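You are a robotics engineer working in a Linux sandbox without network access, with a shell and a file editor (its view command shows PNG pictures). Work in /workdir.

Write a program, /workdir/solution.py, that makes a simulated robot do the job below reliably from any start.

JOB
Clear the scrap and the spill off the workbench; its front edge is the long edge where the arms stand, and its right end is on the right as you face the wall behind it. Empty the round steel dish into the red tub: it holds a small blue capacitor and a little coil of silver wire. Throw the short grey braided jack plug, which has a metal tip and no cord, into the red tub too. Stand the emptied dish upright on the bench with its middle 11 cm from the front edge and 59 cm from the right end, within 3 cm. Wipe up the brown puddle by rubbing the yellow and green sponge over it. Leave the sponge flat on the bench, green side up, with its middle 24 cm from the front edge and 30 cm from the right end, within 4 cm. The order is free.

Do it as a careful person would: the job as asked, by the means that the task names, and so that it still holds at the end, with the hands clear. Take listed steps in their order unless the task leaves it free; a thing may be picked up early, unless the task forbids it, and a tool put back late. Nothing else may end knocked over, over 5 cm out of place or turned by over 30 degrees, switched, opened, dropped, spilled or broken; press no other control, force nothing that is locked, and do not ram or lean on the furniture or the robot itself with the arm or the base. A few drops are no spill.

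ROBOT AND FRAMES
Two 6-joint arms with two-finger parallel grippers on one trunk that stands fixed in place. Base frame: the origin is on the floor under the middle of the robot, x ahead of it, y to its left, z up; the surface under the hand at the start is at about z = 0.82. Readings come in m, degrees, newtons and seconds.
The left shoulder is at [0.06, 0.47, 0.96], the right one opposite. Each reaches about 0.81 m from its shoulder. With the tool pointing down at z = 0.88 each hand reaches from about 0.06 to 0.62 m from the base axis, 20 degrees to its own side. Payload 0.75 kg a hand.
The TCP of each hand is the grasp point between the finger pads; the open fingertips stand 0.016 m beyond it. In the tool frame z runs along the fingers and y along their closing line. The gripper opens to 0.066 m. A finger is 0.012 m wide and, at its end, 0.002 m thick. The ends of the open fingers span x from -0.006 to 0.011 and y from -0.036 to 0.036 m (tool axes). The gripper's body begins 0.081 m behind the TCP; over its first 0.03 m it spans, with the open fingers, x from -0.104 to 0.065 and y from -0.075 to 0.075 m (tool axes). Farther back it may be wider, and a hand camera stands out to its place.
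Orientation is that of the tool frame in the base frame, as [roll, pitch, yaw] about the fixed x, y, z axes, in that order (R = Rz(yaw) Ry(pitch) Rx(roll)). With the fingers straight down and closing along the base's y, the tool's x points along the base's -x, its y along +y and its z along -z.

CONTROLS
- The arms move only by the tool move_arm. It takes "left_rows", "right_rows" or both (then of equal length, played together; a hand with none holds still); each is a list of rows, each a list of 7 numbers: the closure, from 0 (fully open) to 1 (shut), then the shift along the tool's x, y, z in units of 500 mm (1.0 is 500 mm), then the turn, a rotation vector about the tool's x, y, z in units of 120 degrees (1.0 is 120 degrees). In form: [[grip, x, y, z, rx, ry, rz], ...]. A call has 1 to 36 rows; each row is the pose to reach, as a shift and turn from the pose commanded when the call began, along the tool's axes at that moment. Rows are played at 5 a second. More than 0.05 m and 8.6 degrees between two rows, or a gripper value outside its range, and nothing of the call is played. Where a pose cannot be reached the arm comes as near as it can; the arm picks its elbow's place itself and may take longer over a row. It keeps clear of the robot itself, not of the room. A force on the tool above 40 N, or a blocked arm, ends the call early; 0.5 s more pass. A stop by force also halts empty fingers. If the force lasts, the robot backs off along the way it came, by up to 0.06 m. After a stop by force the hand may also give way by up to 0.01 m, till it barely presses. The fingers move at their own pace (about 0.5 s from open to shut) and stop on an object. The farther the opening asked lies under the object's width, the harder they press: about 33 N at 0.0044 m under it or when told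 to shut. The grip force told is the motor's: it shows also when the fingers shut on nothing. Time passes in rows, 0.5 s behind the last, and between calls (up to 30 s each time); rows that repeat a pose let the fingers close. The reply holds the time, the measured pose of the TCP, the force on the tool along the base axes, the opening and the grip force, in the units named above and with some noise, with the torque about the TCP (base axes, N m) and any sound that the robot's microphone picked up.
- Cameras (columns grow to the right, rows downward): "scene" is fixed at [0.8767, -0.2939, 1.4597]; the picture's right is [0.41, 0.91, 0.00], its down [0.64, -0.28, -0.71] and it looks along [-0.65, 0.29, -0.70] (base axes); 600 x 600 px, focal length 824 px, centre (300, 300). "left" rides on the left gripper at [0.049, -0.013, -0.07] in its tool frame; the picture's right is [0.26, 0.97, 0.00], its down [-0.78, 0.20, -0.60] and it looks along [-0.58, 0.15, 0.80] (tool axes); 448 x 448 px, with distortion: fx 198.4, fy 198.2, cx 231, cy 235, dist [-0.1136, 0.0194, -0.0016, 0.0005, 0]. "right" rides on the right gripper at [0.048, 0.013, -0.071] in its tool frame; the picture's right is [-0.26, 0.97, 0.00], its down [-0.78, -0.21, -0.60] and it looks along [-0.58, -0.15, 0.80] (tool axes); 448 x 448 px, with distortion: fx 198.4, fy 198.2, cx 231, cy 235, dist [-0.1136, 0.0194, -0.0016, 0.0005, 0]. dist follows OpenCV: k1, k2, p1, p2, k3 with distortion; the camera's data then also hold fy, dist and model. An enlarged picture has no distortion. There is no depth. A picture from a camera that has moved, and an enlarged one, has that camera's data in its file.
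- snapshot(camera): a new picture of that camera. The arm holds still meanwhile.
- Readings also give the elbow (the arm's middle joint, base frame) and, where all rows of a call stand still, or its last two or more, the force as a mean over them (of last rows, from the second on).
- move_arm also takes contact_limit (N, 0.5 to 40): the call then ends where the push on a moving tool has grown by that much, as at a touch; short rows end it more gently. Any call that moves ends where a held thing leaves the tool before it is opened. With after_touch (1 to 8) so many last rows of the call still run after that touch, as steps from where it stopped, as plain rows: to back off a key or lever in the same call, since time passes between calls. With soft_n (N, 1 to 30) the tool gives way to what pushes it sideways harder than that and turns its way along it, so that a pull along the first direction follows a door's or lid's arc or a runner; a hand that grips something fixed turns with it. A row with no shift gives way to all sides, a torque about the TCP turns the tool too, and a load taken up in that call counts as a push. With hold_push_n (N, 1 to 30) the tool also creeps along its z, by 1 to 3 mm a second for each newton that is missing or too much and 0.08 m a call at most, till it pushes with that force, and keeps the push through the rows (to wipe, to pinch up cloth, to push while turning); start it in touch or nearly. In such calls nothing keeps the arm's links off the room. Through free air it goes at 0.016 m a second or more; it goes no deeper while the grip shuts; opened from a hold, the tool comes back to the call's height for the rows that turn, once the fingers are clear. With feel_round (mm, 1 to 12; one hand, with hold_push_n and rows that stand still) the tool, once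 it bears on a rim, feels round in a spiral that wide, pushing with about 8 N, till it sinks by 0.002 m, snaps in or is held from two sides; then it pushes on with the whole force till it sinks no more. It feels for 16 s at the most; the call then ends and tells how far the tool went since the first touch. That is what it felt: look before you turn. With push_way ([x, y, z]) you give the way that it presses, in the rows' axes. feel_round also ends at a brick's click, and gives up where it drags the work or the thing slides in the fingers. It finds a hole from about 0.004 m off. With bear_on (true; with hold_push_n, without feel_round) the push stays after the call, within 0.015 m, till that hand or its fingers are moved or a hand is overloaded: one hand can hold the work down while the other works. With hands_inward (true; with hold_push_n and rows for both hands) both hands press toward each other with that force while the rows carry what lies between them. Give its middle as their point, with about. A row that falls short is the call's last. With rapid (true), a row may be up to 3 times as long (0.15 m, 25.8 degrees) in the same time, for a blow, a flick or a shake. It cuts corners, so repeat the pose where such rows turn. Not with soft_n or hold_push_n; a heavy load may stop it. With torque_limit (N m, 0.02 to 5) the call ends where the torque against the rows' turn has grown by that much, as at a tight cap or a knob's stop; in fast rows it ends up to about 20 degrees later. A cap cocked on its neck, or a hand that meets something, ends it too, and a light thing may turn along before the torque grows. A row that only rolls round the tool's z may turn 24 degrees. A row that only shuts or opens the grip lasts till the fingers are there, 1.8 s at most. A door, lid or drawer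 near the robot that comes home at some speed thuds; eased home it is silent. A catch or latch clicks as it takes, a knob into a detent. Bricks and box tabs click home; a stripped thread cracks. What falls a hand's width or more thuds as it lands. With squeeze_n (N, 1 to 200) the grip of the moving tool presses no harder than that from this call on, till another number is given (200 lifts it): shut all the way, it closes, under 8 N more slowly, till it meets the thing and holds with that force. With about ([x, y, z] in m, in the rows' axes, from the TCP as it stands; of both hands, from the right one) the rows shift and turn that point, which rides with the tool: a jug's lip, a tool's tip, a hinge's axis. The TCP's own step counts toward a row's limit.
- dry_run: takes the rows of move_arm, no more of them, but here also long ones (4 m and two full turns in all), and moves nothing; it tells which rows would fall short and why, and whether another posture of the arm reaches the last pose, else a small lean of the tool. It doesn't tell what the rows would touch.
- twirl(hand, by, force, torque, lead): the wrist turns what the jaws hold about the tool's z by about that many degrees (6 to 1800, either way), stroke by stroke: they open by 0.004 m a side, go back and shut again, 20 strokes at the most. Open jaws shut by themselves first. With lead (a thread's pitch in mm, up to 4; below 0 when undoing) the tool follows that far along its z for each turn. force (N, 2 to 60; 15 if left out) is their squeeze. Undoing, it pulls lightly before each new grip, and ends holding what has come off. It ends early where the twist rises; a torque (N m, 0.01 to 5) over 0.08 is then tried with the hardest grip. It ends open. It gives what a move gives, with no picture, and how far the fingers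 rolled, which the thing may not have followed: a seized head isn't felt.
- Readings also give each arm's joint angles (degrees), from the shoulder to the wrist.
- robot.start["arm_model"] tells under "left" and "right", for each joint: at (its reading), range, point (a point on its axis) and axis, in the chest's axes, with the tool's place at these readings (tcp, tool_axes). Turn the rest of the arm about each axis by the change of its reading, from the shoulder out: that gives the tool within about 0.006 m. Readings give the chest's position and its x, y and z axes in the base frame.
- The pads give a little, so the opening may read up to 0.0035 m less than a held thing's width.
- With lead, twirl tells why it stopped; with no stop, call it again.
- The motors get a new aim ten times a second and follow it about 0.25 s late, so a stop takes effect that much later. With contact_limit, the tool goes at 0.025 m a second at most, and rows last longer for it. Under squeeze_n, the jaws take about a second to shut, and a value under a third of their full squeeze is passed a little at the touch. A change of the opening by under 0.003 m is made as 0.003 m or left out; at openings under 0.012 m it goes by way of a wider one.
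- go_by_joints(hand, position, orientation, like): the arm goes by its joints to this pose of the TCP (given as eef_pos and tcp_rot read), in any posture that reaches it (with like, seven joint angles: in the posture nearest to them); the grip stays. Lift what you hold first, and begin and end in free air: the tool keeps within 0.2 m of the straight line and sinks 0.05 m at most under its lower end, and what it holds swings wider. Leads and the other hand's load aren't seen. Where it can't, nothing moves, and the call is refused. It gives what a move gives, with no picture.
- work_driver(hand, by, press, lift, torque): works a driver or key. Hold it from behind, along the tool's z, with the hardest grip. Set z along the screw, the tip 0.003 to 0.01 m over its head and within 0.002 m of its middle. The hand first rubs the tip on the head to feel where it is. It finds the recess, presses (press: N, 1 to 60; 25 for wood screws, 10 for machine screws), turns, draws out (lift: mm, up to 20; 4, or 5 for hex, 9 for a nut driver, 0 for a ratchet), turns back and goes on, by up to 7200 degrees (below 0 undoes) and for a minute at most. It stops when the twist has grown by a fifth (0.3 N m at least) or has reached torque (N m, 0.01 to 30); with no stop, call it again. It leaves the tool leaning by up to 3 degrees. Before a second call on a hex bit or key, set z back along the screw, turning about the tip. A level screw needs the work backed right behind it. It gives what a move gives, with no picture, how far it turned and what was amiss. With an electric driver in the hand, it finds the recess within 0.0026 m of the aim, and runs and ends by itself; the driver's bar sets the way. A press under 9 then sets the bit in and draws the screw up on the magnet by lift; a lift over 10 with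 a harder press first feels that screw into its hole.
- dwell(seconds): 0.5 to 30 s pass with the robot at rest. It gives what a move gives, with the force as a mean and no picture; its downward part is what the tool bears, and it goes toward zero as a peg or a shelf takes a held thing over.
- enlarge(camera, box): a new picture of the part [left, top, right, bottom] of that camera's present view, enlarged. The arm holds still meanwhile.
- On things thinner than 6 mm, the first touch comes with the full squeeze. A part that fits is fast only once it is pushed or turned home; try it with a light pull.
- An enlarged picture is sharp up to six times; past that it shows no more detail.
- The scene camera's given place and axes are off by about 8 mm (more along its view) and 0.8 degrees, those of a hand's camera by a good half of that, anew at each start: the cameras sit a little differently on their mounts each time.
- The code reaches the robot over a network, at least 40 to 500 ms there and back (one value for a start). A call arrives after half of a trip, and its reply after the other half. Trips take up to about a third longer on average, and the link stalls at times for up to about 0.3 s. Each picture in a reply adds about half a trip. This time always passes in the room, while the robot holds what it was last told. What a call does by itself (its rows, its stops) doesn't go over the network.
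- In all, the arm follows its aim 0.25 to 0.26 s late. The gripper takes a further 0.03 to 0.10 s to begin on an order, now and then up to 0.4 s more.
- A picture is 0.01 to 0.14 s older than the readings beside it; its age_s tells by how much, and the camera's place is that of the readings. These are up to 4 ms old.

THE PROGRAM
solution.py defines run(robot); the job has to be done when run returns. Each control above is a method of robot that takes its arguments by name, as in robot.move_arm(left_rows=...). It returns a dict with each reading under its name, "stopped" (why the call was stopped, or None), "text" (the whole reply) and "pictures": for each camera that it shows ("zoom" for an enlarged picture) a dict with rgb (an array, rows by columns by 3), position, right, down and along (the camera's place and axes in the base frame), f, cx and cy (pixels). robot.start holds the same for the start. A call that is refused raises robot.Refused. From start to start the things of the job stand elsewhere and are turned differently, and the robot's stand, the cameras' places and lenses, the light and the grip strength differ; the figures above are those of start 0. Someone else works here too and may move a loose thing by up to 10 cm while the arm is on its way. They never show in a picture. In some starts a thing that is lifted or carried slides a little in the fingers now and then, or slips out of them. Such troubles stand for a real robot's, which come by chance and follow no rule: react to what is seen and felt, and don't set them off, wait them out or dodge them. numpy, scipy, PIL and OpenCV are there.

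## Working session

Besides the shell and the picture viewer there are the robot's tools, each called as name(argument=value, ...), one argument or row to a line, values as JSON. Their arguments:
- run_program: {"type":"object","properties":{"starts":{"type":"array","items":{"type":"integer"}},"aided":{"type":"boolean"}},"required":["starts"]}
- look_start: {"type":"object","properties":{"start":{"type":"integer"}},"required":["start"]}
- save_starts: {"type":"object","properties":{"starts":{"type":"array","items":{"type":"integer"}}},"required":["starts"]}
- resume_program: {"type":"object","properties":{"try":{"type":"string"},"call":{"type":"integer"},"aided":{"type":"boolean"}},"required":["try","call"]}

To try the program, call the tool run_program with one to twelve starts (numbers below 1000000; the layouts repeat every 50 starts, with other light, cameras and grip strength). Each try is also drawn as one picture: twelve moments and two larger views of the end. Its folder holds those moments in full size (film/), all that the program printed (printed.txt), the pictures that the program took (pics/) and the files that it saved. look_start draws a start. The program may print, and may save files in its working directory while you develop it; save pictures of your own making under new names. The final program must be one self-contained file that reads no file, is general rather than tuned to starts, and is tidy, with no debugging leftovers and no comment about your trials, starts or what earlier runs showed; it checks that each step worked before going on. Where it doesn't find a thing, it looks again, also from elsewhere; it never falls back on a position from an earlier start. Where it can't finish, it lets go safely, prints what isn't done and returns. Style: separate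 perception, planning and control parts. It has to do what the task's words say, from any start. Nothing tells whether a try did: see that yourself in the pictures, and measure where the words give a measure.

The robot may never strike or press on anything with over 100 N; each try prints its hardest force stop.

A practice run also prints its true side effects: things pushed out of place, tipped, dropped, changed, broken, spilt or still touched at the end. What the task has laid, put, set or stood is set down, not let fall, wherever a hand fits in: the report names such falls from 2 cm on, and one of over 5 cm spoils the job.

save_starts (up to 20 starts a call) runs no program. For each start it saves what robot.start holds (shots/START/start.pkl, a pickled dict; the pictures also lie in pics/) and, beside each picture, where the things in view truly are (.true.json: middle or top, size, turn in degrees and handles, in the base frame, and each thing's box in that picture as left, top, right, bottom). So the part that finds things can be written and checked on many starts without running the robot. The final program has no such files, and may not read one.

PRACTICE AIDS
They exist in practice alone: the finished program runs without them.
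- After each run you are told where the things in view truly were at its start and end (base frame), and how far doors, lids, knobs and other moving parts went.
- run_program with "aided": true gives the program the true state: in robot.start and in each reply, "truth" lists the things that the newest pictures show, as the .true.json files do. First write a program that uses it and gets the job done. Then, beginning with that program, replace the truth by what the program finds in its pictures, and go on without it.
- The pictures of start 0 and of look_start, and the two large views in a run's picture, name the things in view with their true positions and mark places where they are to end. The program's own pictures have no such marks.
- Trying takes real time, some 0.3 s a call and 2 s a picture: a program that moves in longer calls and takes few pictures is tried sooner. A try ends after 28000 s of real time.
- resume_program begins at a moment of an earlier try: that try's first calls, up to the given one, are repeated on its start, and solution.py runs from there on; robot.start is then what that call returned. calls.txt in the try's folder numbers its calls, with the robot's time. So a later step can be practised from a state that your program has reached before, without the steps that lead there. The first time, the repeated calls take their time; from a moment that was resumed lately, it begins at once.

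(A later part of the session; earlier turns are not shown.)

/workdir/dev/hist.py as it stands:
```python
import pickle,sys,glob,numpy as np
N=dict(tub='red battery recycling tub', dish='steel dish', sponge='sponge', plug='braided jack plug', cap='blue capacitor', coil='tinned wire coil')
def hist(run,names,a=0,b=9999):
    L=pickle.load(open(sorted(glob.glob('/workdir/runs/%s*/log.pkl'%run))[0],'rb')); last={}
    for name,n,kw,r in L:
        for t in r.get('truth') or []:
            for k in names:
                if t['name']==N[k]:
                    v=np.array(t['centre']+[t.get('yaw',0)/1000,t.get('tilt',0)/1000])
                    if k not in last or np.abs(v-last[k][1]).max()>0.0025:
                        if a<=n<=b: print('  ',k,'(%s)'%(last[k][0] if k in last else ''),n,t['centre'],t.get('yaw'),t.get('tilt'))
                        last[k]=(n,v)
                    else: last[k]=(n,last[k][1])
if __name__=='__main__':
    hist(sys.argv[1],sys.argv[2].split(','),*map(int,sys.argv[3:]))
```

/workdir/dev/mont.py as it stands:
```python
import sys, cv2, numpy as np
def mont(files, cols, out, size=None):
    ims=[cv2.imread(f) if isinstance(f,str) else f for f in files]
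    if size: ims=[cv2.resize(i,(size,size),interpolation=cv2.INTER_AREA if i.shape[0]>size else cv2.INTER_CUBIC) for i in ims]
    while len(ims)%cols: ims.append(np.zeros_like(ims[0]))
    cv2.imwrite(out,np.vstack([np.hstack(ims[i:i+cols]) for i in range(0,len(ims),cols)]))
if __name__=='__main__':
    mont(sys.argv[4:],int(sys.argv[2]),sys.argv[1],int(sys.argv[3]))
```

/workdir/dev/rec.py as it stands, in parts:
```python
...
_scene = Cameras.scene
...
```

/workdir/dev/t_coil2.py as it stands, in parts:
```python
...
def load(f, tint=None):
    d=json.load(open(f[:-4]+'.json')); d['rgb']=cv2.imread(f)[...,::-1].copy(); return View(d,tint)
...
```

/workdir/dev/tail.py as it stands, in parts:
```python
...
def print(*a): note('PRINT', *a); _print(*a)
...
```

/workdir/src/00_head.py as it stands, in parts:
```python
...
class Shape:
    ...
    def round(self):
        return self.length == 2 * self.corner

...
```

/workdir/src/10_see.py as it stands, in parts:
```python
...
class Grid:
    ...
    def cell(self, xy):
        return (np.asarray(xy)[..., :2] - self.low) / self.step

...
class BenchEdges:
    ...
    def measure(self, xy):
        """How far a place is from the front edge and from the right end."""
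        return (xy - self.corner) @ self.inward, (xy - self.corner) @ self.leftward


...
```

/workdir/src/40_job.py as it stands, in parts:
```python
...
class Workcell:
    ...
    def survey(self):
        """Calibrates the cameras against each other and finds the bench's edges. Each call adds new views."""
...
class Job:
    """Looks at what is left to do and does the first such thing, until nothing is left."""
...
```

run_program(
  starts=[700,703,706,709,712,715,718,721,724,727],
  aided=true,
)

```text
start 700: the program ran to its end; ended at 1736 s after 732 calls; force stops 0; side effects: none; picture: runs/050_start700/film.png
truly, at the start (base frame, m): blue capacitor middle [0.497, -0.124, 0.83], turned -90.0 degrees; red battery recycling tub middle [0.468, 0.02, 0.847], turned 34.0 degrees; tinned wire coil middle [0.465, -0.13, 0.827], turned -90.0 degrees; braided jack plug middle [0.398, 0.142, 0.824], turned 158.0 degrees; steel dish middle [0.48, -0.13, 0.834], turned -90.0 degrees; workbench front strip top [0.365, 0.35, 0.82], turned -90.0 degrees; sponge middle [0.46, -0.232, 0.836]; bench cleaner bottle trigger middle [0.55, -0.439, 1.0], turned to -0.0 degrees (shut 0.0, open 20.0); microfibre cloth middle [0.368, -0.382, 0.823], its own corners [[0.275, -0.285, 0.823], [0.269, -0.47, 0.823], [0.455, -0.477, 0.823], [0.461, -0.291, 0.823]], 100% lying open; bench cleaner bottle middle [0.55, -0.47, 0.932], turned -90.0 degrees; green filter board middle [0.6, -0.08, 0.826], turned -82.0 degrees; flux brush middle [0.581, -0.37, 0.828], turned -10.0 degrees; flux pen's cap middle [0.642, -0.231, 0.826], turned 0.0 degrees; battery pack middle [0.606, 0.242, 0.829], turned -89.0 degrees; back cover middle [0.61, 0.234, 0.824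], turned -89.0 degrees; flux pen middle [0.642, -0.184, 0.826], turned 0.0 degrees
truly, at the end (base frame, m): blue capacitor middle [0.524, -0.046, 0.826], turned 107.0 degrees; red battery recycling tub middle [0.468, 0.02, 0.847], turned 34.0 degrees; tinned wire coil middle [0.563, -0.088, 0.823], turned 93.0 degrees; braided jack plug middle [0.471, 0.015, 0.826], turned 134.0 degrees; steel dish middle [0.349, 0.049, 0.834], turned -75.0 degrees; workbench front strip top [0.365, 0.35, 0.82], turned -90.0 degrees; sponge middle [0.479, -0.24, 0.836]; microfibre cloth middle [0.368, -0.382, 0.823], its own corners [[0.275, -0.285, 0.823], [0.269, -0.47, 0.823], [0.455, -0.477, 0.823], [0.461, -0.291, 0.823]], 100% lying open; bench cleaner bottle trigger middle [0.55, -0.439, 1.0], turned to -0.0 degrees (shut 0.0, open 20.0); bench cleaner bottle middle [0.55, -0.47, 0.932], turned -90.0 degrees; open radio middle [0.61, 0.406, 0.845], turned -90.0 degrees; flux brush middle [0.581, -0.37, 0.828], turned -10.0 degrees
truly, parts that move: bench cleaner bottle trigger turns from 0 (shut) to 20 (open) degrees: -0 at the start, -0 to -0 on the way, -0 at the end; temperature dial turns from -135 (shut) to 135 (open) degrees: -45 at the start, -45 to -45 on the way, -45 at the end; soldering station switch turns from -12 (shut) to 12 (open) degrees: -12 at the start, -12 to -12 on the way, -12 at the end
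spill at [ 0.57 -0.12]
gather_capacitor: there is no way to take the capacitor
gather_capacitor: there is no way to take the capacitor
gather_capacitor: there is no way to take the capacitor
gather_coil: the fingers missed the coil
gather_coil: the coil is nowhere to be seen
gather_capacitor: there is no way to take the capacitor
gather_capacitor: there is no way to take the capacitor
gather_capacitor: there is no way to take the capacitor
gather_coil: the coil is nowhere to be seen
gather_coil: the coil is nowhere to be seen
gather_coil: the coil is nowhere to be seen
Not done: the capacitor is not seen in the tub; the coil is not seen in the tub.

start 703: the program ran to its end; ended at 518 s after 235 calls; force stops 0; side effects: none; picture: runs/050_start703/film.png
truly, at the start (base frame, m): blue capacitor middle [0.497, -0.124, 0.83], turned -90.0 degrees; red battery recycling tub middle [0.487, 0.05, 0.847], turned -165.0 degrees; tinned wire coil middle [0.465, -0.13, 0.827], turned -90.0 degrees; braided jack plug middle [0.474, 0.151, 0.824], turned 19.0 degrees; steel dish middle [0.48, -0.13, 0.834], turned -90.0 degrees; workbench front strip top [0.365, 0.35, 0.82], turned -90.0 degrees; sponge middle [0.299, -0.21, 0.836]; microfibre cloth middle [0.368, -0.382, 0.823], its own corners [[0.275, -0.284, 0.823], [0.269, -0.47, 0.823], [0.455, -0.477, 0.823], [0.461, -0.291, 0.823]], 100% lying open; green filter board middle [0.6, -0.08, 0.826], turned -82.0 degrees; bench cleaner bottle middle [0.55, -0.47, 0.932], turned -90.0 degrees; battery pack middle [0.605, 0.243, 0.829], turned -89.0 degrees; back cover middle [0.61, 0.234, 0.824], turned -89.0 degrees
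truly, at the end (base frame, m): blue capacitor middle [0.477, 0.042, 0.828], turned -95.0 degrees; red battery recycling tub middle [0.487, 0.05, 0.847], turned -166.0 degrees; tinned wire coil middle [0.498, 0.084, 0.829], turned 144.0 degrees; braided jack plug middle [0.498, 0.038, 0.826], turned -44.0 degrees; steel dish middle [0.351, 0.047, 0.834], turned -26.0 degrees; sponge middle [0.478, -0.242, 0.836]; bench cleaner bottle trigger middle [0.55, -0.439, 1.0], turned to -0.0 degrees (shut 0.0, open 20.0); microfibre cloth middle [0.368, -0.382, 0.823], its own corners [[0.275, -0.284, 0.823], [0.269, -0.47, 0.823], [0.455, -0.477, 0.823], [0.461, -0.291, 0.823]], 100% lying open; bench cleaner bottle middle [0.55, -0.47, 0.932], turned -90.0 degrees; white battery wire middle [0.582, 0.316, 0.842]; black battery wire middle [0.584, 0.316, 0.843]; open radio middle [0.61, 0.406, 0.845], turned -90.0 degrees; flux brush middle [0.581, -0.37, 0.828], turned -10.0 degrees
truly, parts that move: bench cleaner bottle trigger turns from 0 (shut) to 20 (open) degrees: -0 at the start, -0 to -0 on the way, -0 at the end; soldering station switch turns from -12 (shut) to 12 (open) degrees: -12 at the start, -12 to -12 on the way, -12 at the end; temperature dial turns from -135 (shut) to 135 (open) degrees: -45 at the start, -45 to -45 on the way, -45 at the end
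spill at [ 0.51 -0.11]
Done.

start 706: the program ran to its end; ended at 611 s after 281 calls; force stops 0; side effects: none; picture: runs/050_start706/film.png
truly, at the start (base frame, m): blue capacitor middle [0.547, -0.024, 0.83], turned -90.0 degrees; red battery recycling tub middle [0.535, 0.132, 0.847], turned -5.0 degrees; tinned wire coil middle [0.515, -0.03, 0.827], turned -90.0 degrees; braided jack plug middle [0.44, 0.114, 0.824], turned 42.0 degrees; steel dish middle [0.53, -0.03, 0.834], turned -90.0 degrees; workbench front strip top [0.415, 0.45, 0.82], turned -90.0 degrees; sponge middle [0.365, -0.094, 0.836]; microfibre cloth middle [0.418, -0.282, 0.823], its own corners [[0.325, -0.184, 0.823], [0.319, -0.37, 0.823], [0.505, -0.377, 0.823], [0.511, -0.191, 0.823]], 100% lying open; bench cleaner bottle trigger middle [0.6, -0.339, 1.0], turned to -0.0 degrees (shut 0.0, open 20.0)
truly, at the end (base frame, m): blue capacitor middle [0.572, 0.154, 0.828], turned 87.0 degrees; red battery recycling tub middle [0.535, 0.132, 0.847], turned -5.0 degrees; tinned wire coil middle [0.568, 0.112, 0.825], turned 53.0 degrees; braided jack plug middle [0.531, 0.131, 0.826], turned 143.0 degrees; steel dish middle [0.399, 0.148, 0.834], turned -49.0 degrees; workbench front strip top [0.415, 0.45, 0.82], turned -90.0 degrees; sponge middle [0.518, -0.143, 0.836]; microfibre cloth middle [0.418, -0.282, 0.823], its own corners [[0.325, -0.184, 0.823], [0.319, -0.37, 0.823], [0.505, -0.377, 0.823], [0.511, -0.191, 0.823]], 100% lying open; bench cleaner bottle trigger middle [0.6, -0.339, 1.0], turned to -0.0 degrees (shut 0.0, open 20.0); bench cleaner bottle middle [0.6, -0.37, 0.932], turned -90.0 degrees; white battery wire middle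 [0.632, 0.416, 0.842]; black battery wire middle [0.634, 0.416, 0.843]
truly, parts that move: bench cleaner bottle trigger turns from 0 (shut) to 20 (open) degrees: -0 at the start, -0 to -0 on the way, -0 at the end; temperature dial turns from -135 (shut) to 135 (open) degrees: -45 at the start, -45 to -45 on the way, -45 at the end
spill at [0.54 0.05]
gather_capacitor: there is no way to bring the capacitor to the tub
Done.

start 709: the program ran to its end; ended at 650 s after 265 calls; force stops 0; side effects: none; picture: runs/050_start709/film.png
truly, at the start (base frame, m): blue capacitor middle [0.547, -0.124, 0.83], turned -90.0 degrees; red battery recycling tub middle [0.517, -0.008, 0.847], turned 173.0 degrees; tinned wire coil middle [0.515, -0.13, 0.827], turned -90.0 degrees; braided jack plug middle [0.505, 0.166, 0.824], turned -127.0 degrees; steel dish middle [0.53, -0.13, 0.834], turned -90.0 degrees; workbench front strip top [0.415, 0.35, 0.82], turned -90.0 degrees; sponge middle [0.373, -0.227, 0.836]; microfibre cloth middle [0.418, -0.382, 0.823], its own corners [[0.325, -0.284, 0.823], [0.319, -0.47, 0.823], [0.505, -0.477, 0.823], [0.511, -0.291, 0.823]], 100% lying open; bench cleaner bottle trigger middle [0.6, -0.439, 1.0], turned to -0.0 degrees (shut 0.0, open 20.0)
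truly, at the end (base frame, m): blue capacitor middle [0.541, 0.024, 0.828], turned -31.0 degrees; red battery recycling tub middle [0.517, -0.008, 0.847], turned 173.0 degrees; tinned wire coil middle [0.525, 0.023, 0.829], turned -15.0 degrees; braided jack plug middle [0.532, -0.015, 0.826], turned -13.0 degrees; steel dish middle [0.401, 0.049, 0.834], turned -46.0 degrees; workbench front strip top [0.415, 0.35, 0.82], turned -90.0 degrees; sponge middle [0.533, -0.239, 0.836]; microfibre cloth middle [0.418, -0.382, 0.823], its own corners [[0.325, -0.284, 0.823], [0.319, -0.47, 0.823], [0.505, -0.477, 0.823], [0.511, -0.292, 0.823]], 100% lying open; bench cleaner bottle trigger middle [0.6, -0.439, 1.0], turned to -0.0 degrees (shut 0.0, open 20.0); bench cleaner bottle middle [0.6, -0.47, 0.932], turned -90.0 degrees
truly, parts that move: bench cleaner bottle trigger turns from 0 (shut) to 20 (open) degrees: -0 at the start, -0 to -0 on the way, -0 at the end
spill at [ 0.53 -0.27]
Done.

start 712: the program ran to its end; ended at 544 s after 261 calls; force stops 0; side effects: none; picture: runs/050_start712/film.png
truly, at the start (base frame, m): blue capacitor middle [0.547, -0.074, 0.83], turned -90.0 degrees; red battery recycling tub middle [0.538, 0.048, 0.847], turned -14.0 degrees; tinned wire coil middle [0.515, -0.08, 0.827], turned -90.0 degrees; braided jack plug middle [0.428, 0.103, 0.824], turned -116.0 degrees; steel dish middle [0.53, -0.08, 0.834], turned -90.0 degrees; workbench front strip top [0.415, 0.4, 0.82], turned -90.0 degrees; sponge middle [0.423, -0.184, 0.836]; microfibre cloth middle [0.418, -0.332, 0.823], its own corners [[0.325, -0.235, 0.823], [0.319, -0.42, 0.823], [0.505, -0.427, 0.823], [0.511, -0.241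, 0.823]], 100% lying open; bench cleaner bottle trigger middle [0.6, -0.389, 1.0], turned to -0.0 degrees (shut 0.0, open 20.0); bench cleaner bottle middle [0.6, -0.42, 0.932], turned -90.0 degrees; green filter board middle [0.65, -0.03, 0.826], turned -82.0 degrees; flux brush middle [0.631, -0.32, 0.828], turned -10.0 degrees
truly, at the end (base frame, m): blue capacitor middle [0.564, 0.068, 0.828], turned -73.0 degrees; red battery recycling tub middle [0.538, 0.048, 0.847], turned -14.0 degrees; tinned wire coil middle [0.54, 0.037, 0.829], turned -78.0 degrees; braided jack plug middle [0.549, 0.043, 0.826], turned -14.0 degrees; steel dish middle [0.4, 0.101, 0.834], turned -42.0 degrees; workbench front strip top [0.415, 0.4, 0.82], turned -90.0 degrees; sponge middle [0.529, -0.187, 0.836]; microfibre cloth middle [0.418, -0.332, 0.823], its own corners [[0.325, -0.235, 0.823], [0.319, -0.42, 0.823], [0.505, -0.427, 0.823], [0.511, -0.241, 0.823]], 100% lying open; bench cleaner bottle trigger middle [0.6, -0.389, 1.0], turned to -0.0 degrees (shut 0.0, open 20.0); bench cleaner bottle middle [0.6, -0.42, 0.932], turned -90.0 degrees; white battery wire middle [0.632, 0.366, 0.842]
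truly, parts that move: bench cleaner bottle trigger turns from 0 (shut) to 20 (open) degrees: -0 at the start, -0 to -0 on the way, -0 at the end
spill at [0.46 0.02]
Done.

start 715: the program ran to its end; ended at 1789 s after 702 calls; force stops 0; side effects: none; picture: runs/050_start715/film.png
truly, at the start (base frame, m): blue capacitor middle [0.447, -0.074, 0.83], turned -90.0 degrees; red battery recycling tub middle [0.424, 0.068, 0.847], turned 122.0 degrees; tinned wire coil middle [0.415, -0.08, 0.827], turned -90.0 degrees; braided jack plug middle [0.353, 0.274, 0.824], turned 116.0 degrees; steel dish middle [0.43, -0.08, 0.834], turned -90.0 degrees; workbench front strip top [0.315, 0.4, 0.82], turned -90.0 degrees; sponge middle [0.273, -0.173, 0.836]; microfibre cloth middle [0.318, -0.332, 0.823], its own corners [[0.225, -0.235, 0.823], [0.219, -0.42, 0.823], [0.405, -0.427, 0.823], [0.411, -0.241, 0.823]], 100% lying open; bench cleaner bottle trigger middle [0.5, -0.389, 1.0], turned to -0.0 degrees (shut 0.0, open 20.0); bench cleaner bottle middle [0.5, -0.42, 0.932], turned -90.0 degrees; green filter board middle [0.55, -0.03, 0.826], turned -82.0 degrees; flux pen's cap middle [0.592, -0.181, 0.826], turned 0.0 degrees; flux pen middle [0.592, -0.134, 0.826], turned 0.0 degrees; flux brush middle [0.531, -0.32, 0.828], turned -10.0 degrees; soldering iron middle [0.686, -0.2, 0.9], turned 0.0 degrees; battery pack middle [0.556, 0.292, 0.829], turned -89.0 degrees
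truly, at the end (base frame, m): blue capacitor middle [0.418, 0.074, 0.828], turned -75.0 degrees; red battery recycling tub middle [0.424, 0.068, 0.847], turned 122.0 degrees; tinned wire coil middle [0.449, 0.064, 0.829], turned 139.0 degrees; braided jack plug middle [0.429, 0.071, 0.826], turned 107.0 degrees; steel dish middle [0.302, 0.098, 0.834], turned 92.0 degrees; workbench front strip top [0.315, 0.4, 0.82], turned -90.0 degrees; sponge middle [0.418, -0.191, 0.836]; bench cleaner bottle trigger middle [0.5, -0.389, 1.0], turned to -0.0 degrees (shut 0.0, open 20.0); bench cleaner bottle middle [0.5, -0.42, 0.932], turned -90.0 degrees; microfibre cloth middle [0.318, -0.332, 0.823], its own corners [[0.225, -0.235, 0.823], [0.219, -0.42, 0.823], [0.405, -0.427, 0.823], [0.411, -0.241, 0.823]], 100% lying open; open radio middle [0.56, 0.456, 0.845], turned -90.0 degrees; battery pack middle [0.556, 0.292, 0.829], turned -89.0 degrees; flux brush middle [0.531, -0.32, 0.828], turned -10.0 degrees; back cover middle [0.56, 0.284, 0.824], turned -89.0 degrees; silicone work mat middle [0.618, 0.392, 0.822], turned -87.0 degrees
truly, parts that move: bench cleaner bottle trigger turns from 0 (shut) to 20 (open) degrees: -0 at the start, -0 to -0 on the way, -0 at the end
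spill at [ 0.36 -0.05]
gather_coil: the coil is out of sight
gather_coil: the coil is out of sight
gather_coil: the coil is out of sight
wipe: the sponge is not in the fingers
gather_coil: the dish is not where it was seen
Not done: the coil is not seen in the tub.

start 718: the program ran to its end; ended at 625 s after 275 calls; force stops 1, the hardest at 40 N; side effects: none; picture: runs/050_start718/film.png
truly, at the start (base frame, m): blue capacitor middle [0.497, -0.074, 0.83], turned -90.0 degrees; red battery recycling tub middle [0.477, 0.067, 0.847], turned 28.0 degrees; tinned wire coil middle [0.465, -0.08, 0.827], turned -90.0 degrees; braided jack plug middle [0.459, 0.236, 0.824], turned 122.0 degrees; steel dish middle [0.48, -0.08, 0.834], turned -90.0 degrees; workbench front strip top [0.365, 0.4, 0.82], turned -90.0 degrees; sponge middle [0.363, -0.168, 0.836]; microfibre cloth middle [0.368, -0.332, 0.823], its own corners [[0.275, -0.234, 0.823], [0.269, -0.42, 0.823], [0.455, -0.427, 0.823], [0.461, -0.241, 0.823]], 100% lying open; bench cleaner bottle trigger middle [0.55, -0.389, 1.0], turned to -0.0 degrees (shut 0.0, open 20.0); green filter board middle [0.6, -0.03, 0.826], turned -82.0 degrees; flux pen middle [0.642, -0.133, 0.826], turned 0.0 degrees; flux pen's cap middle [0.642, -0.181, 0.826], turned 0.0 degrees
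truly, at the end (base frame, m): blue capacitor middle [0.493, 0.084, 0.828], turned -174.0 degrees; red battery recycling tub middle [0.477, 0.067, 0.847], turned 28.0 degrees; tinned wire coil middle [0.513, 0.079, 0.83], turned 123.0 degrees; braided jack plug middle [0.486, 0.055, 0.826], turned -169.0 degrees; steel dish middle [0.349, 0.1, 0.834], turned -94.0 degrees; workbench front strip top [0.365, 0.4, 0.82], turned -90.0 degrees; sponge middle [0.48, -0.19, 0.836]; bench cleaner bottle trigger middle [0.55, -0.389, 1.0], turned to -0.0 degrees (shut 0.0, open 20.0); microfibre cloth middle [0.368, -0.332, 0.823], its own corners [[0.275, -0.234, 0.823], [0.269, -0.42, 0.823], [0.455, -0.427, 0.823], [0.461, -0.241, 0.823]], 100% lying open; bench cleaner bottle middle [0.55, -0.42, 0.932], turned -90.0 degrees; black battery wire middle [0.584, 0.366, 0.843]; flux brush middle [0.581, -0.32, 0.828], turned -10.0 degrees; open radio middle [0.61, 0.456, 0.845], turned -90.0 degrees; battery pack middle [0.605, 0.293, 0.829], turned -89.0 degrees
truly, parts that move: bench cleaner bottle trigger turns from 0 (shut) to 20 (open) degrees: -0 at the start, -0 to -0 on the way, -0 at the end
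spill at [ 0.46 -0.03]
empty_dish: stopped in row 9 (left hand): the force on the tool passed its limit at 40 N (the readings are from after the stop); the commanded pose is now the measured one
spill at [ 0.46 -0.03]
Done.

start 721: the program ran to its end; ended at 1418 s after 632 calls; force stops 0; side effects: none; picture: runs/050_start721/film.png
truly, at the start (base frame, m): blue capacitor middle [0.497, -0.074, 0.83], turned -90.0 degrees; red battery recycling tub middle [0.469, 0.05, 0.847], turned 70.0 degrees; tinned wire coil middle [0.465, -0.08, 0.827], turned -90.0 degrees; braided jack plug middle [0.35, 0.227, 0.824], turned -136.0 degrees; steel dish middle [0.48, -0.08, 0.834], turned -90.0 degrees; workbench front strip top [0.365, 0.4, 0.82], turned -90.0 degrees; sponge middle [0.338, -0.169, 0.836]; bench cleaner bottle trigger middle [0.55, -0.389, 1.0], turned to -0.0 degrees (shut 0.0, open 20.0); microfibre cloth middle [0.368, -0.332, 0.823], its own corners [[0.275, -0.234, 0.823], [0.269, -0.42, 0.823], [0.455, -0.427, 0.823], [0.461, -0.241, 0.823]], 100% lying open; bench cleaner bottle middle [0.55, -0.42, 0.932], turned -90.0 degrees; green filter board middle [0.6, -0.03, 0.826], turned -82.0 degrees
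truly, at the end (base frame, m): blue capacitor middle [0.463, -0.146, 0.826], turned -172.0 degrees; red battery recycling tub middle [0.469, 0.05, 0.847], turned 70.0 degrees; tinned wire coil middle [0.439, 0.029, 0.825], turned 0.0 degrees; braided jack plug middle [0.471, 0.051, 0.826], turned 135.0 degrees; steel dish middle [0.348, 0.094, 0.834], turned -71.0 degrees; workbench front strip top [0.365, 0.4, 0.82], turned -90.0 degrees; sponge middle [0.481, -0.189, 0.836]; bench cleaner bottle trigger middle [0.55, -0.389, 1.0], turned to -0.0 degrees (shut 0.0, open 20.0); microfibre cloth middle [0.368, -0.332, 0.823], its own corners [[0.275, -0.234, 0.823], [0.269, -0.42, 0.823], [0.455, -0.427, 0.823], [0.461, -0.241, 0.823]], 100% lying open; bench cleaner bottle middle [0.55, -0.42, 0.932], turned -90.0 degrees; black battery wire middle [0.584, 0.366, 0.843]; open radio middle [0.61, 0.456, 0.845], turned -90.0 degrees; flux brush middle [0.581, -0.32, 0.828], turned -10.0 degrees; battery pack middle [0.605, 0.293, 0.829], turned -89.0 degrees
truly, parts that move: bench cleaner bottle trigger turns from 0 (shut) to 20 (open) degrees: -0 at the start, -0 to -0 on the way, -0 at the end
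spill at [ 0.41 -0.04]
gather_capacitor: the capacitor is nowhere to be seen
gather_capacitor: the capacitor is nowhere to be seen
gather_coil: the coil is nowhere to be seen
gather_coil: the coil is nowhere to be seen
gather_coil: the coil is nowhere to be seen
gather_capacitor: there is no way to take the capacitor
gather_capacitor: there is no way to take the capacitor
gather_capacitor: there is no way to take the capacitor
Not done: the capacitor is not seen in the tub.

start 724: the program ran to its end; ended at 1107 s after 494 calls; force stops 0; side effects: none; picture: runs/050_start724/film.png
truly, at the start (base frame, m): blue capacitor middle [0.547, -0.024, 0.83], turned -90.0 degrees; red battery recycling tub middle [0.53, 0.157, 0.847], turned -57.0 degrees; tinned wire coil middle [0.515, -0.03, 0.827], turned -90.0 degrees; braided jack plug middle [0.367, 0.203, 0.824], turned -146.0 degrees; steel dish middle [0.53, -0.03, 0.834], turned -90.0 degrees; workbench front strip top [0.415, 0.45, 0.82], turned -90.0 degrees; sponge middle [0.499, -0.133, 0.836]; microfibre cloth middle [0.418, -0.282, 0.823], its own corners [[0.325, -0.185, 0.823], [0.319, -0.37, 0.823], [0.505, -0.377, 0.823], [0.511, -0.191, 0.823]], 100% lying open; bench cleaner bottle trigger middle [0.6, -0.339, 1.0], turned to -0.0 degrees (shut 0.0, open 20.0); bench cleaner bottle middle [0.6, -0.37, 0.932], turned -90.0 degrees; flux brush middle [0.631, -0.27, 0.828], turned -10.0 degrees; green filter board middle [0.65, 0.02, 0.826], turned -82.0 degrees; flux pen's cap middle [0.692, -0.131, 0.826], turned 0.0 degrees; flux pen middle [0.692, -0.084, 0.826], turned 0.0 degrees
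truly, at the end (base frame, m): blue capacitor middle [0.541, 0.178, 0.828], turned -174.0 degrees; red battery recycling tub middle [0.53, 0.157, 0.847], turned -57.0 degrees; tinned wire coil middle [0.496, 0.149, 0.825], turned -88.0 degrees; braided jack plug middle [0.539, 0.149, 0.826], turned 114.0 degrees; steel dish middle [0.398, 0.15, 0.834], turned -59.0 degrees; workbench front strip top [0.415, 0.45, 0.82], turned -90.0 degrees; sponge middle [0.532, -0.141, 0.836]; microfibre cloth middle [0.418, -0.282, 0.823], its own corners [[0.325, -0.185, 0.823], [0.319, -0.37, 0.823], [0.505, -0.377, 0.823], [0.511, -0.191, 0.823]], 100% lying open; bench cleaner bottle trigger middle [0.6, -0.339, 1.0], turned to -0.0 degrees (shut 0.0, open 20.0); bench cleaner bottle middle [0.6, -0.37, 0.932], turned -90.0 degrees; white battery wire middle [0.632, 0.416, 0.842]; black battery wire middle [0.634, 0.416, 0.843]
truly, parts that move: bench cleaner bottle trigger turns from 0 (shut) to 20 (open) degrees: -0 at the start, -0 to -0 on the way, -0 at the end
spill at [ 0.44 -0.04]
gather_capacitor: there is no way to bring the capacitor to the tub
gather_coil: the coil is nowhere to be seen
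gather_coil: the coil is nowhere to be seen
Done.

start 727: the program ran to its end; ended at 1921 s after 743 calls; force stops 0; side effects: none; picture: runs/050_start727/film.png
truly, at the start (base frame, m): blue capacitor middle [0.497, -0.024, 0.83], turned -90.0 degrees; red battery recycling tub middle [0.467, 0.121, 0.847], turned 29.0 degrees; tinned wire coil middle [0.465, -0.03, 0.827], turned -90.0 degrees; braided jack plug middle [0.407, 0.329, 0.824], turned 143.0 degrees; steel dish middle [0.48, -0.03, 0.834], turned -90.0 degrees; workbench front strip top [0.365, 0.45, 0.82], turned -90.0 degrees; sponge middle [0.3, -0.12, 0.836]; microfibre cloth middle [0.368, -0.282, 0.823], its own corners [[0.275, -0.184, 0.823], [0.269, -0.37, 0.823], [0.455, -0.377, 0.823], [0.461, -0.191, 0.823]], 100% lying open; bench cleaner bottle trigger middle [0.55, -0.339, 1.0], turned to -0.0 degrees (shut 0.0, open 20.0); green filter board middle [0.6, 0.02, 0.826], turned -82.0 degrees; bench cleaner bottle middle [0.55, -0.37, 0.932], turned -90.0 degrees; battery pack middle [0.605, 0.343, 0.829], turned -89.0 degrees; back cover middle [0.61, 0.334, 0.824], turned -89.0 degrees; flux pen middle [0.642, -0.083, 0.826], turned 0.0 degrees; flux pen's cap middle [0.642, -0.131, 0.826], turned 0.0 degrees
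truly, at the end (base frame, m): blue capacitor middle [0.468, -0.087, 0.826], turned 155.0 degrees; red battery recycling tub middle [0.467, 0.121, 0.847], turned 29.0 degrees; tinned wire coil middle [0.432, 0.125, 0.829], turned -112.0 degrees; braided jack plug middle [0.48, 0.12, 0.826], turned 59.0 degrees; steel dish middle [0.356, 0.153, 0.834], turned -127.0 degrees; workbench front strip top [0.365, 0.45, 0.82], turned -90.0 degrees; sponge middle [0.479, -0.14, 0.836]; bench cleaner bottle trigger middle [0.55, -0.339, 1.0], turned to -0.0 degrees (shut 0.0, open 20.0); microfibre cloth middle [0.368, -0.282, 0.823], its own corners [[0.275, -0.184, 0.823], [0.269, -0.37, 0.823], [0.455, -0.377, 0.823], [0.461, -0.191, 0.823]], 100% lying open; bench cleaner bottle middle [0.55, -0.37, 0.932], turned -90.0 degrees; white battery wire middle [0.582, 0.416, 0.842]; open radio middle [0.61, 0.506, 0.845], turned -90.0 degrees; battery pack middle [0.605, 0.343, 0.829], turned -89.0 degrees; back cover middle [0.61, 0.334, 0.824], turned -89.0 degrees
truly, parts that move: bench cleaner bottle trigger turns from 0 (shut) to 20 (open) degrees: -0 at the start, -0 to -0 on the way, -0 at the end
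spill at [ 0.4  -0.03]
gather_capacitor: the capacitor is nowhere to be seen
gather_capacitor: the capacitor is nowhere to be seen
gather_coil: the coil is nowhere to be seen
gather_coil: the coil is nowhere to be seen
gather_coil: the coil is nowhere to be seen
gather_capacitor: the capacitor is nowhere to be seen
gather_capacitor: the capacitor is nowhere to be seen
gather_capacitor: the capacitor is nowhere to be seen
Not done: the capacitor is not seen in the tub.
```

```bash
cd /workdir
cd dev; python -B - <<'E'
import glob,cv2,os,sys
from mont import mont
ims=[]
for s in (700,721,727,724,715):
    d='/workdir/runs/050_start%d'%s
    t=[l for l in open(d+'/notes.txt') if 'STEP' in l or 'PRINT' in l]
    print(s,[ ' '.join(l.split()[:1]+l.split()[3:])[:60].replace('STEP ','') for l in t if 'STEP' in l])
    fs=sorted(glob.glob(d+'/pics/*_scene.png'))
    for f in (fs[9],fs[-1]):
        im=cv2.imread(f)[250:600,0:450]; im=cv2.resize(im,None,fx=0.8,fy=0.8,interpolation=cv2.INTER_AREA); cv2.putText(im,str(s)+' '+os.path.basename(f),(4,16),0,0.5,(0,255,255),1); ims.append(im)
mont(ims,4,'m1.png')
E
```

```text
700 ['0 survey', '17 throw_plug', '47 empty_dish', '101 gather_capacitor', '121 gather_capacitor', '141 gather_capacitor', '161 gather_coil', '194 gather_coil', '325 gather_coil', '402 wipe', '441 gather_capacitor', '461 gather_capacitor', '481 gather_capacitor', '501 gather_coil', '578 gather_coil', '655 gather_coil']
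721 ['0 survey', '17 throw_plug', '47 empty_dish', '99 gather_capacitor', '205 gather_capacitor', '260 gather_capacitor', '315 gather_coil', '370 gather_coil', '425 gather_coil', '480 wipe', '517 gather_capacitor', '539 gather_capacitor', '561 gather_capacitor', '583 gather_coil']
727 ['0 survey', '17 throw_plug', '47 empty_dish', '101 gather_capacitor', '208 gather_capacitor', '264 gather_capacitor', '320 gather_coil', '376 gather_coil', '432 gather_coil', '488 wipe', '525 gather_capacitor', '581 gather_capacitor', '637 gather_capacitor', '693 gather_coil']
724 ['0 survey', '17 throw_plug', '48 empty_dish', '99 gather_capacitor', '141 gather_capacitor', '189 gather_coil', '297 gather_coil', '353 gather_coil', '409 wipe', '447 gather_coil']
715 ['0 survey', '17 throw_plug', '47 empty_dish', '99 gather_capacitor', '152 gather_coil', '238 gather_coil', '347 gather_coil', '406 wipe', '425 wipe', '461 gather_coil', '514 gather_coil', '577 stand_dish', '599 gather_coil']
```

View /workdir/dev/m1.png

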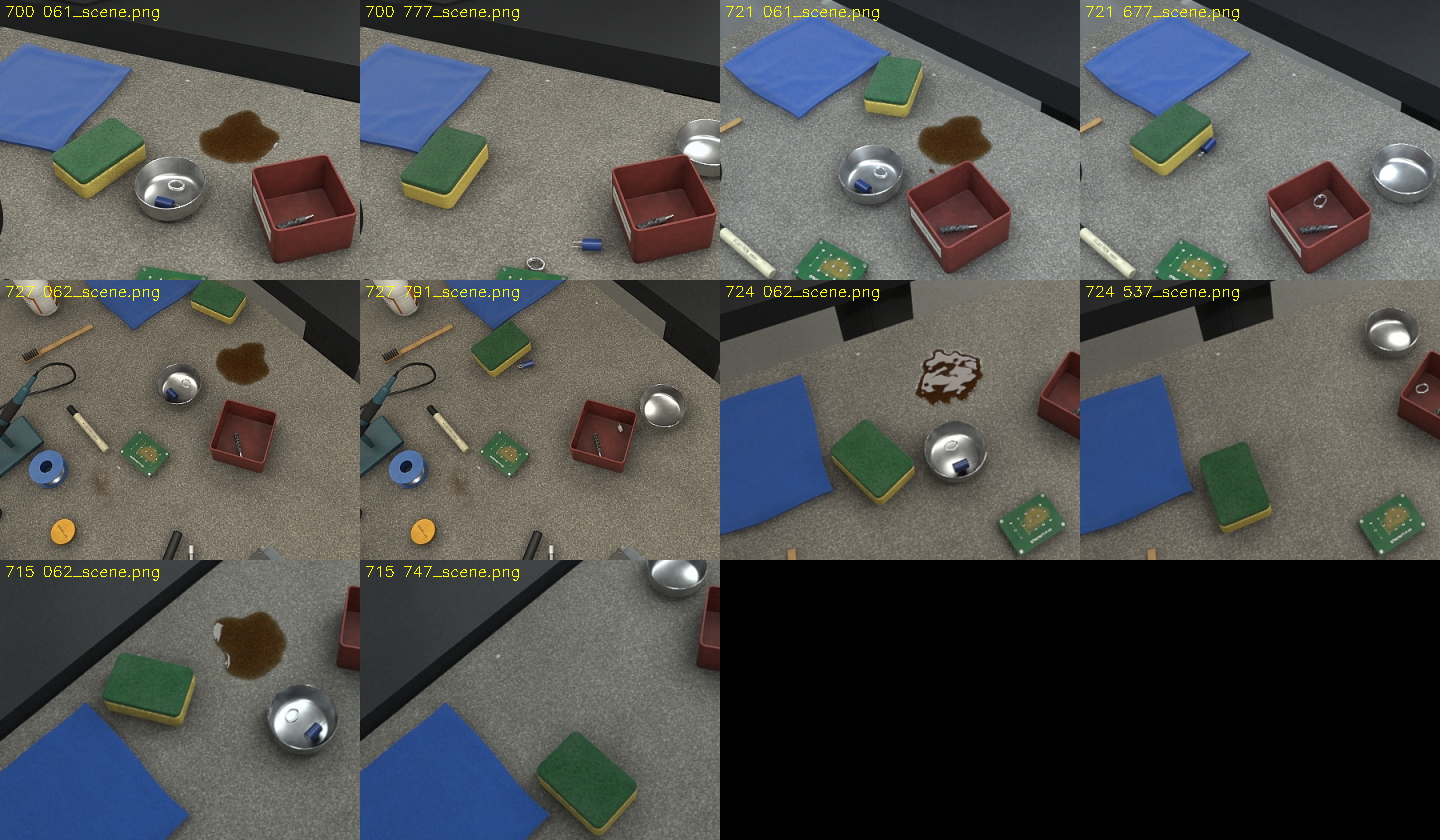

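```bash
cd /workdir/dev; cat > t_sp.py <<'E'
import pickle,sys,glob,cv2,numpy as np
from mont import mont
from hist import N
ims=[]
for s,calls in ((721,(99,115)),(727,(101,118)),(724,(189,205)),(715,(152,175))):
    L=pickle.load(open('/workdir/runs/050_start%d/log.pkl'%s,'rb')); last={}; k=0
    for name,n,kw,r in L:
        for t in r.get('truth') or []:
            last[t['name']]=t
        if name=='enlarge' and calls[0]-8<=n<=calls[1]+12:
            tt={t['name']:t for t in r.get('truth') or []}
            vis=[x for x in ('cap','coil') if N[x] in tt and tt[N[x]]['centre'][2]<0.8275]
            if vis and k<3:
                k+=1; im=cv2.resize(r['pictures']['zoom']['rgb'][...,::-1].copy(),(360,360),interpolation=cv2.INTER_AREA); cv2.putText(im,'%d %d'%(s,n),(4,16),0,0.5,(0,255,255),1); ims.append(im)
        if n==calls[1]+12 and name!='view': print(s,n,[(x,last[N[x]]['centre'],last[N[x]]['tilt']) for x in ('cap','coil','tub','dish')])
mont(ims,4,'m1.png')
E
python -B t_sp.py; grep -v "moved\|route\|look " ../runs/050_start700/notes.txt | awk '$1>=101 && $1<=194' | cut -c1-160 | grep -v plan_view | head -50
```

```text
721 127 [('cap', [0.438, -0.101, 0.826], 36), ('coil', [0.315, -0.067, 0.823], 180), ('tub', [0.469, 0.05, 0.847], 0), ('dish', [0.351, 0.096, 0.834], 0)]
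727 130 [('cap', [0.468, -0.087, 0.826], 72), ('coil', [0.35, -0.018, 0.828], 90), ('tub', [0.467, 0.121, 0.847], 0), ('dish', [0.35, 0.149, 0.834], 0)]
724 217 [('cap', [0.541, 0.178, 0.828], 72), ('coil', [0.411, -0.021, 0.823], 0), ('tub', [0.53, 0.157, 0.847], 0), ('dish', [0.4, 0.149, 0.834], 0)]
715 187 [('cap', [0.418, 0.074, 0.828], 180), ('coil', [0.242, -0.057, 0.829], 90), ('tub', [0.424, 0.068, 0.847], 0), ('dish', [0.303, 0.1, 0.834], 0)]
101 243.7 find_stains 7236 0.9892
101 243.7 #### STEP gather_capacitor
106 257.6 find tub [Thing(0.4731 0.0180 33.3)] true [[0.468, 0.02, 0.847], 34, 0]
107 257.6 tub_contents {'plug'}
111 265.6 find tub [Thing(0.4730 0.0181 33.4)] true [[0.468, 0.02, 0.847], 34, 0]
112 265.6 tub_contents {'plug'}
115 275.9 find capacitor [Thing(0.5277 -0.0433 -71.9)] true [[0.524, -0.046, 0.826], 107, 144]
116 275.9 find capacitor [Thing(0.5276 -0.0433 -73.7)] true [[0.524, -0.046, 0.826], 107, 144]
117 275.9 find tub [Thing(0.4720 0.0183 123.2)] true [[0.468, 0.02, 0.847], 34, 0]
118 275.9 find capacitor [Thing(0.5276 -0.0432 -71.7)] true [[0.524, -0.046, 0.826], 107, 144]
119 275.9 find capacitor [Thing(0.5276 -0.0433 -73.7)] true [[0.524, -0.046, 0.826], 107, 144]
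119 275.9 plan_drop 1.642 Pose([0.4694 0.0211 0.8841] yaw -76.1 tilt 20.0)
119 275.9 plan_drop 1.809 Pose([0.4685 0.0141 0.8848] yaw 23.3 tilt 30.0)
119 275.9 plan_pinch left 208.3 Pose([-0.0094  0.      0.0157] yaw 0.0 tilt 36.0)
119 275.9 PRINT gather_capacitor: there is no way to take the capacitor
120 275.9 find tub [Thing(0.4720 0.0183 33.3)] true [[0.468, 0.02, 0.847], 34, 0]
120 275.9 find dish [Thing(0.3577 0.0486 0.0)] true [[0.352, 0.049, 0.834], -25, 0]
120 275.9 find sponge [Thing(0.4639 -0.2346 156.8)] true [[0.46, -0.232, 0.836], None, None]
121 275.9 find_stains 7242 0.9892
121 275.9 #### STEP gather_capacitor
126 291.9 find tub [Thing(0.4730 0.0180 123.4)] true [[0.468, 0.02, 0.847], 34, 0]
127 291.9 tub_contents {'plug'}
131 300.5 find tub [Thing(0.4730 0.0181 33.4)] true [[0.468, 0.02, 0.847], 34, 0]
132 300.5 tub_contents {'plug'}
135 311.0 find capacitor [Thing(0.5276 -0.0433 -72.3)] true [[0.524, -0.046, 0.826], 107, 144]
136 311.0 find capacitor [Thing(0.5276 -0.0433 -73.7)] true [[0.524, -0.046, 0.826], 107, 144]
137 311.0 find tub [Thing(0.4720 0.0183 33.4)] true [[0.468, 0.02, 0.847], 34, 0]
138 311.0 find capacitor [Thing(0.5276 -0.0432 -71.4)] true [[0.524, -0.046, 0.826], 107, 144]
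139 311.0 find capacitor [Thing(0.5276 -0.0433 -73.7)] true [[0.524, -0.046, 0.826], 107, 144]
139 311.0 plan_drop 1.643 Pose([0.4695 0.0211 0.8841] yaw -76.1 tilt 20.0)
139 311.0 plan_drop 1.806 Pose([0.4686 0.0142 0.8848] yaw 23.3 tilt 30.0)
139 311.0 plan_pinch left 208.3 Pose([-0.0094  0.      0.0157] yaw 0.0 tilt 36.0)
139 311.0 PRINT gather_capacitor: there is no way to take the capacitor
140 311.0 find tub [Thing(0.4720 0.0183 33.2)] true [[0.468, 0.02, 0.847], 34, 0]
140 311.0 find dish [Thing(0.3577 0.0486 0.0)] true [[0.352, 0.049, 0.834], -25, 0]
140 311.0 find sponge [Thing(0.4639 -0.2346 156.7)] true [[0.46, -0.232, 0.836], None, None]
141 311.0 find_stains 7236 0.9883
141 311.0 #### STEP gather_capacitor
146 326.4 find tub [Thing(0.4730 0.0179 33.4)] true [[0.468, 0.02, 0.847], 34, 0]
147 326.4 tub_contents {'plug'}
151 335.1 find tub [Thing(0.4730 0.0181 33.4)] true [[0.468, 0.02, 0.847], 34, 0]
152 335.1 tub_contents {'plug'}
155 345.3 find capacitor [Thing(0.5276 -0.0432 -71.4)] true [[0.524, -0.046, 0.826], 107, 144]
156 345.3 find capacitor [Thing(0.5276 -0.0433 -74.0)] true [[0.524, -0.046, 0.826], 107, 144]
157 345.3 find tub [Thing(0.4720 0.0183 33.4)] true [[0.468, 0.02, 0.847], 34, 0]
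158 345.3 find capacitor [Thing(0.5276 -0.0432 -72.4)] true [[0.524, -0.046, 0.826], 107, 144]
159 345.3 find capacitor [Thing(0.5276 -0.0433 -74.0)] true [[0.524, -0.046, 0.826], 107, 144]
159 345.3 plan_drop 1.643 Pose([0.4694 0.0211 0.8841] yaw -76.1 tilt 20.0)
159 345.3 plan_drop 1.805 Pose([0.4685 0.0142 0.8848] yaw 23.3 tilt 30.0)
159 345.3 plan_pinch left 208.3 Pose([-0.0094  0.      0.0157] yaw 0.0 tilt 36.0)
```

View /workdir/dev/m1.png

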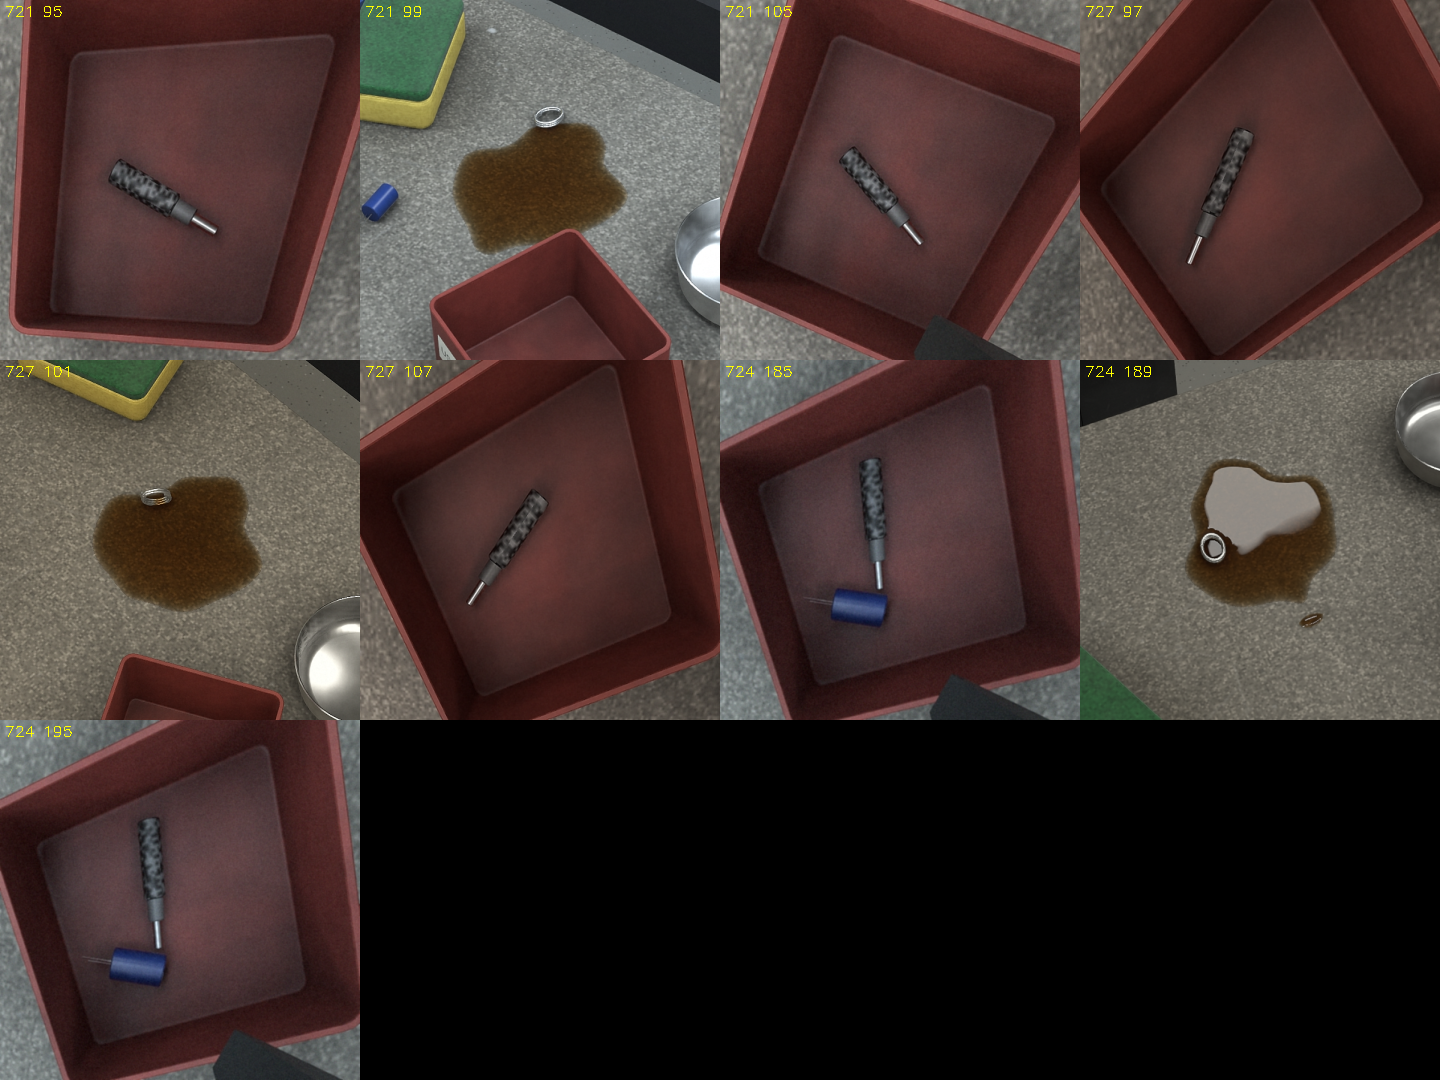

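```bash
cd /workdir/dev; for s in 721 727; do grep "find capacitor" ../runs/050_start$s/notes.txt | head -12 | cut -c1-200; done; cat replay.py | head -40
```

```text
113 250.5 find capacitor [Thing(0.4347 -0.1005 7.3)] true [[0.438, -0.101, 0.826], -174, 36]
114 250.5 find capacitor [Thing(0.4350 -0.1004 5.8)] true [[0.438, -0.101, 0.826], -174, 36]
115 250.5 find capacitor NONE true [[0.438, -0.101, 0.826], -174, 36]
116 250.5 find capacitor NONE true [[0.438, -0.101, 0.826], -174, 36]
117 250.5 find capacitor [Thing(0.4350 -0.1003 6.9)] true [[0.438, -0.101, 0.826], -174, 36]
118 250.5 find capacitor [Thing(0.4350 -0.1004 6.0)] true [[0.438, -0.101, 0.826], -174, 36]
119 250.5 find capacitor NONE true [[0.438, -0.101, 0.826], -174, 36]
123 260.5 find capacitor [Thing(0.4369 -0.1001 7.1)] true [[0.438, -0.101, 0.826], -174, 36]
127 269.9 find capacitor [Thing(0.4361 -0.1002 6.2)] true [[0.438, -0.101, 0.826], -174, 36]
134 290.5 find capacitor NONE true [[0.438, -0.101, 0.826], -174, 36]
141 309.4 find capacitor [Thing(0.4349 -0.1004 9.8)] true [[0.438, -0.101, 0.826], -174, 36]
148 329.2 find capacitor [Thing(0.4348 -0.1006 5.6)] true [[0.438, -0.101, 0.826], -174, 36]
115 279.3 find capacitor [Thing(0.4654 -0.0830 -27.4)] true [[0.468, -0.087, 0.826], 155, 72]
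116 279.3 find capacitor NONE true [[0.468, -0.087, 0.826], 155, 72]
117 279.3 find capacitor NONE true [[0.468, -0.087, 0.826], 155, 72]
118 279.3 find capacitor NONE true [[0.468, -0.087, 0.826], 155, 72]
119 279.3 find capacitor [Thing(0.4656 -0.0830 -25.2)] true [[0.468, -0.087, 0.826], 155, 72]
120 279.3 find capacitor [Thing(0.4656 -0.0829 -25.9)] true [[0.468, -0.087, 0.826], 155, 72]
121 279.3 find capacitor NONE true [[0.468, -0.087, 0.826], 155, 72]
125 292.7 find capacitor [Thing(0.4668 -0.0831 -21.0)] true [[0.468, -0.087, 0.826], 155, 72]
129 303.5 find capacitor [Thing(0.4678 -0.0838 -27.2)] true [[0.468, -0.087, 0.826], 155, 72]
136 325.7 find capacitor NONE true [[0.468, -0.087, 0.826], 155, 72]
143 346.4 find capacitor [Thing(0.4653 -0.0828 -23.8)] true [[0.468, -0.087, 0.826], 155, 72]
150 367.9 find capacitor [Thing(0.4664 -0.0833 -25.4)] true [[0.468, -0.087, 0.826], 155, 72]
import pickle,sys,glob,os
def load(run,current=False):
    """returns (namespace, fake robot) for replaying a logged run"""
    d=sorted(glob.glob('/workdir/runs/%s*'%run))[0]; L=pickle.load(open(d+'/log.pkl','rb'))
    src=''.join(open(f).read() for f in sorted(glob.glob('/workdir/src/*.py'))) if current else open(d+'/solution.py').read().split('# ================================================================ dev recorder')[0]
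    import types; m=types.ModuleType('sol'); sys.modules['sol']=m; exec(compile(src,'sol','exec'),m.__dict__)
    class End(BaseException): pass
    class Fake:
        class Refused(Exception): pass
        start=L[0][3]; n=0; calls=[e for e in L[1:] if e[0]!='view']
        def __getattr__(s,name):
            def call(**kw):
                if s.n>=len(s.calls) or s.calls[s.n][0]!=name: raise End(s.n)
                s.n+=1; return dict(s.calls[s.n-1][3],text='')
            return call
    Fake.End=End
    return m,Fake()
```

```bash
cd /workdir/dev; cat > t_clut.py <<'E'
from replay import load
import numpy as np,sys
for s in sys.argv[1:]:
    m,r=load('050_start'+s); j=m.Job(r); j.cell.survey()
    print(s,[(tuple(np.round(c.xy,3)),'cap' if c.shape is m.CAPACITOR else '%.0fx%.0f'%(c.shape.length*1e3,c.shape.width*1e3)) for c in j.cell.clutter if j.cell.edges.measure(c.xy)[0]<0.45])
E
python -B t_clut.py 721 727 700 | sed 's/np.float64//g'
```

```text
721 [(((0.356), (0.23)), '46x15'), (((0.503), (-0.05)), '55x18'), (((0.451), (-0.129)), '27x9'), (((0.425), (-0.028)), '11x9'), (((0.431), (-0.09)), '14x8'), (((0.276), (-0.145)), '8x7'), (((0.498), (-0.082)), 'cap')]
727 [(((0.659), (0.162)), '42x21'), (((0.411), (0.33)), '46x13'), (((0.513), (-0.431)), '38x5'), (((0.462), (-0.078)), '23x7'), (((0.575), (-0.442)), '17x6'), (((0.501), (-0.03)), 'cap')]
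700 [(((0.406), (0.14)), '47x13'), (((0.422), (-0.138)), '23x5'), (((0.497), (-0.136)), 'cap')]
```

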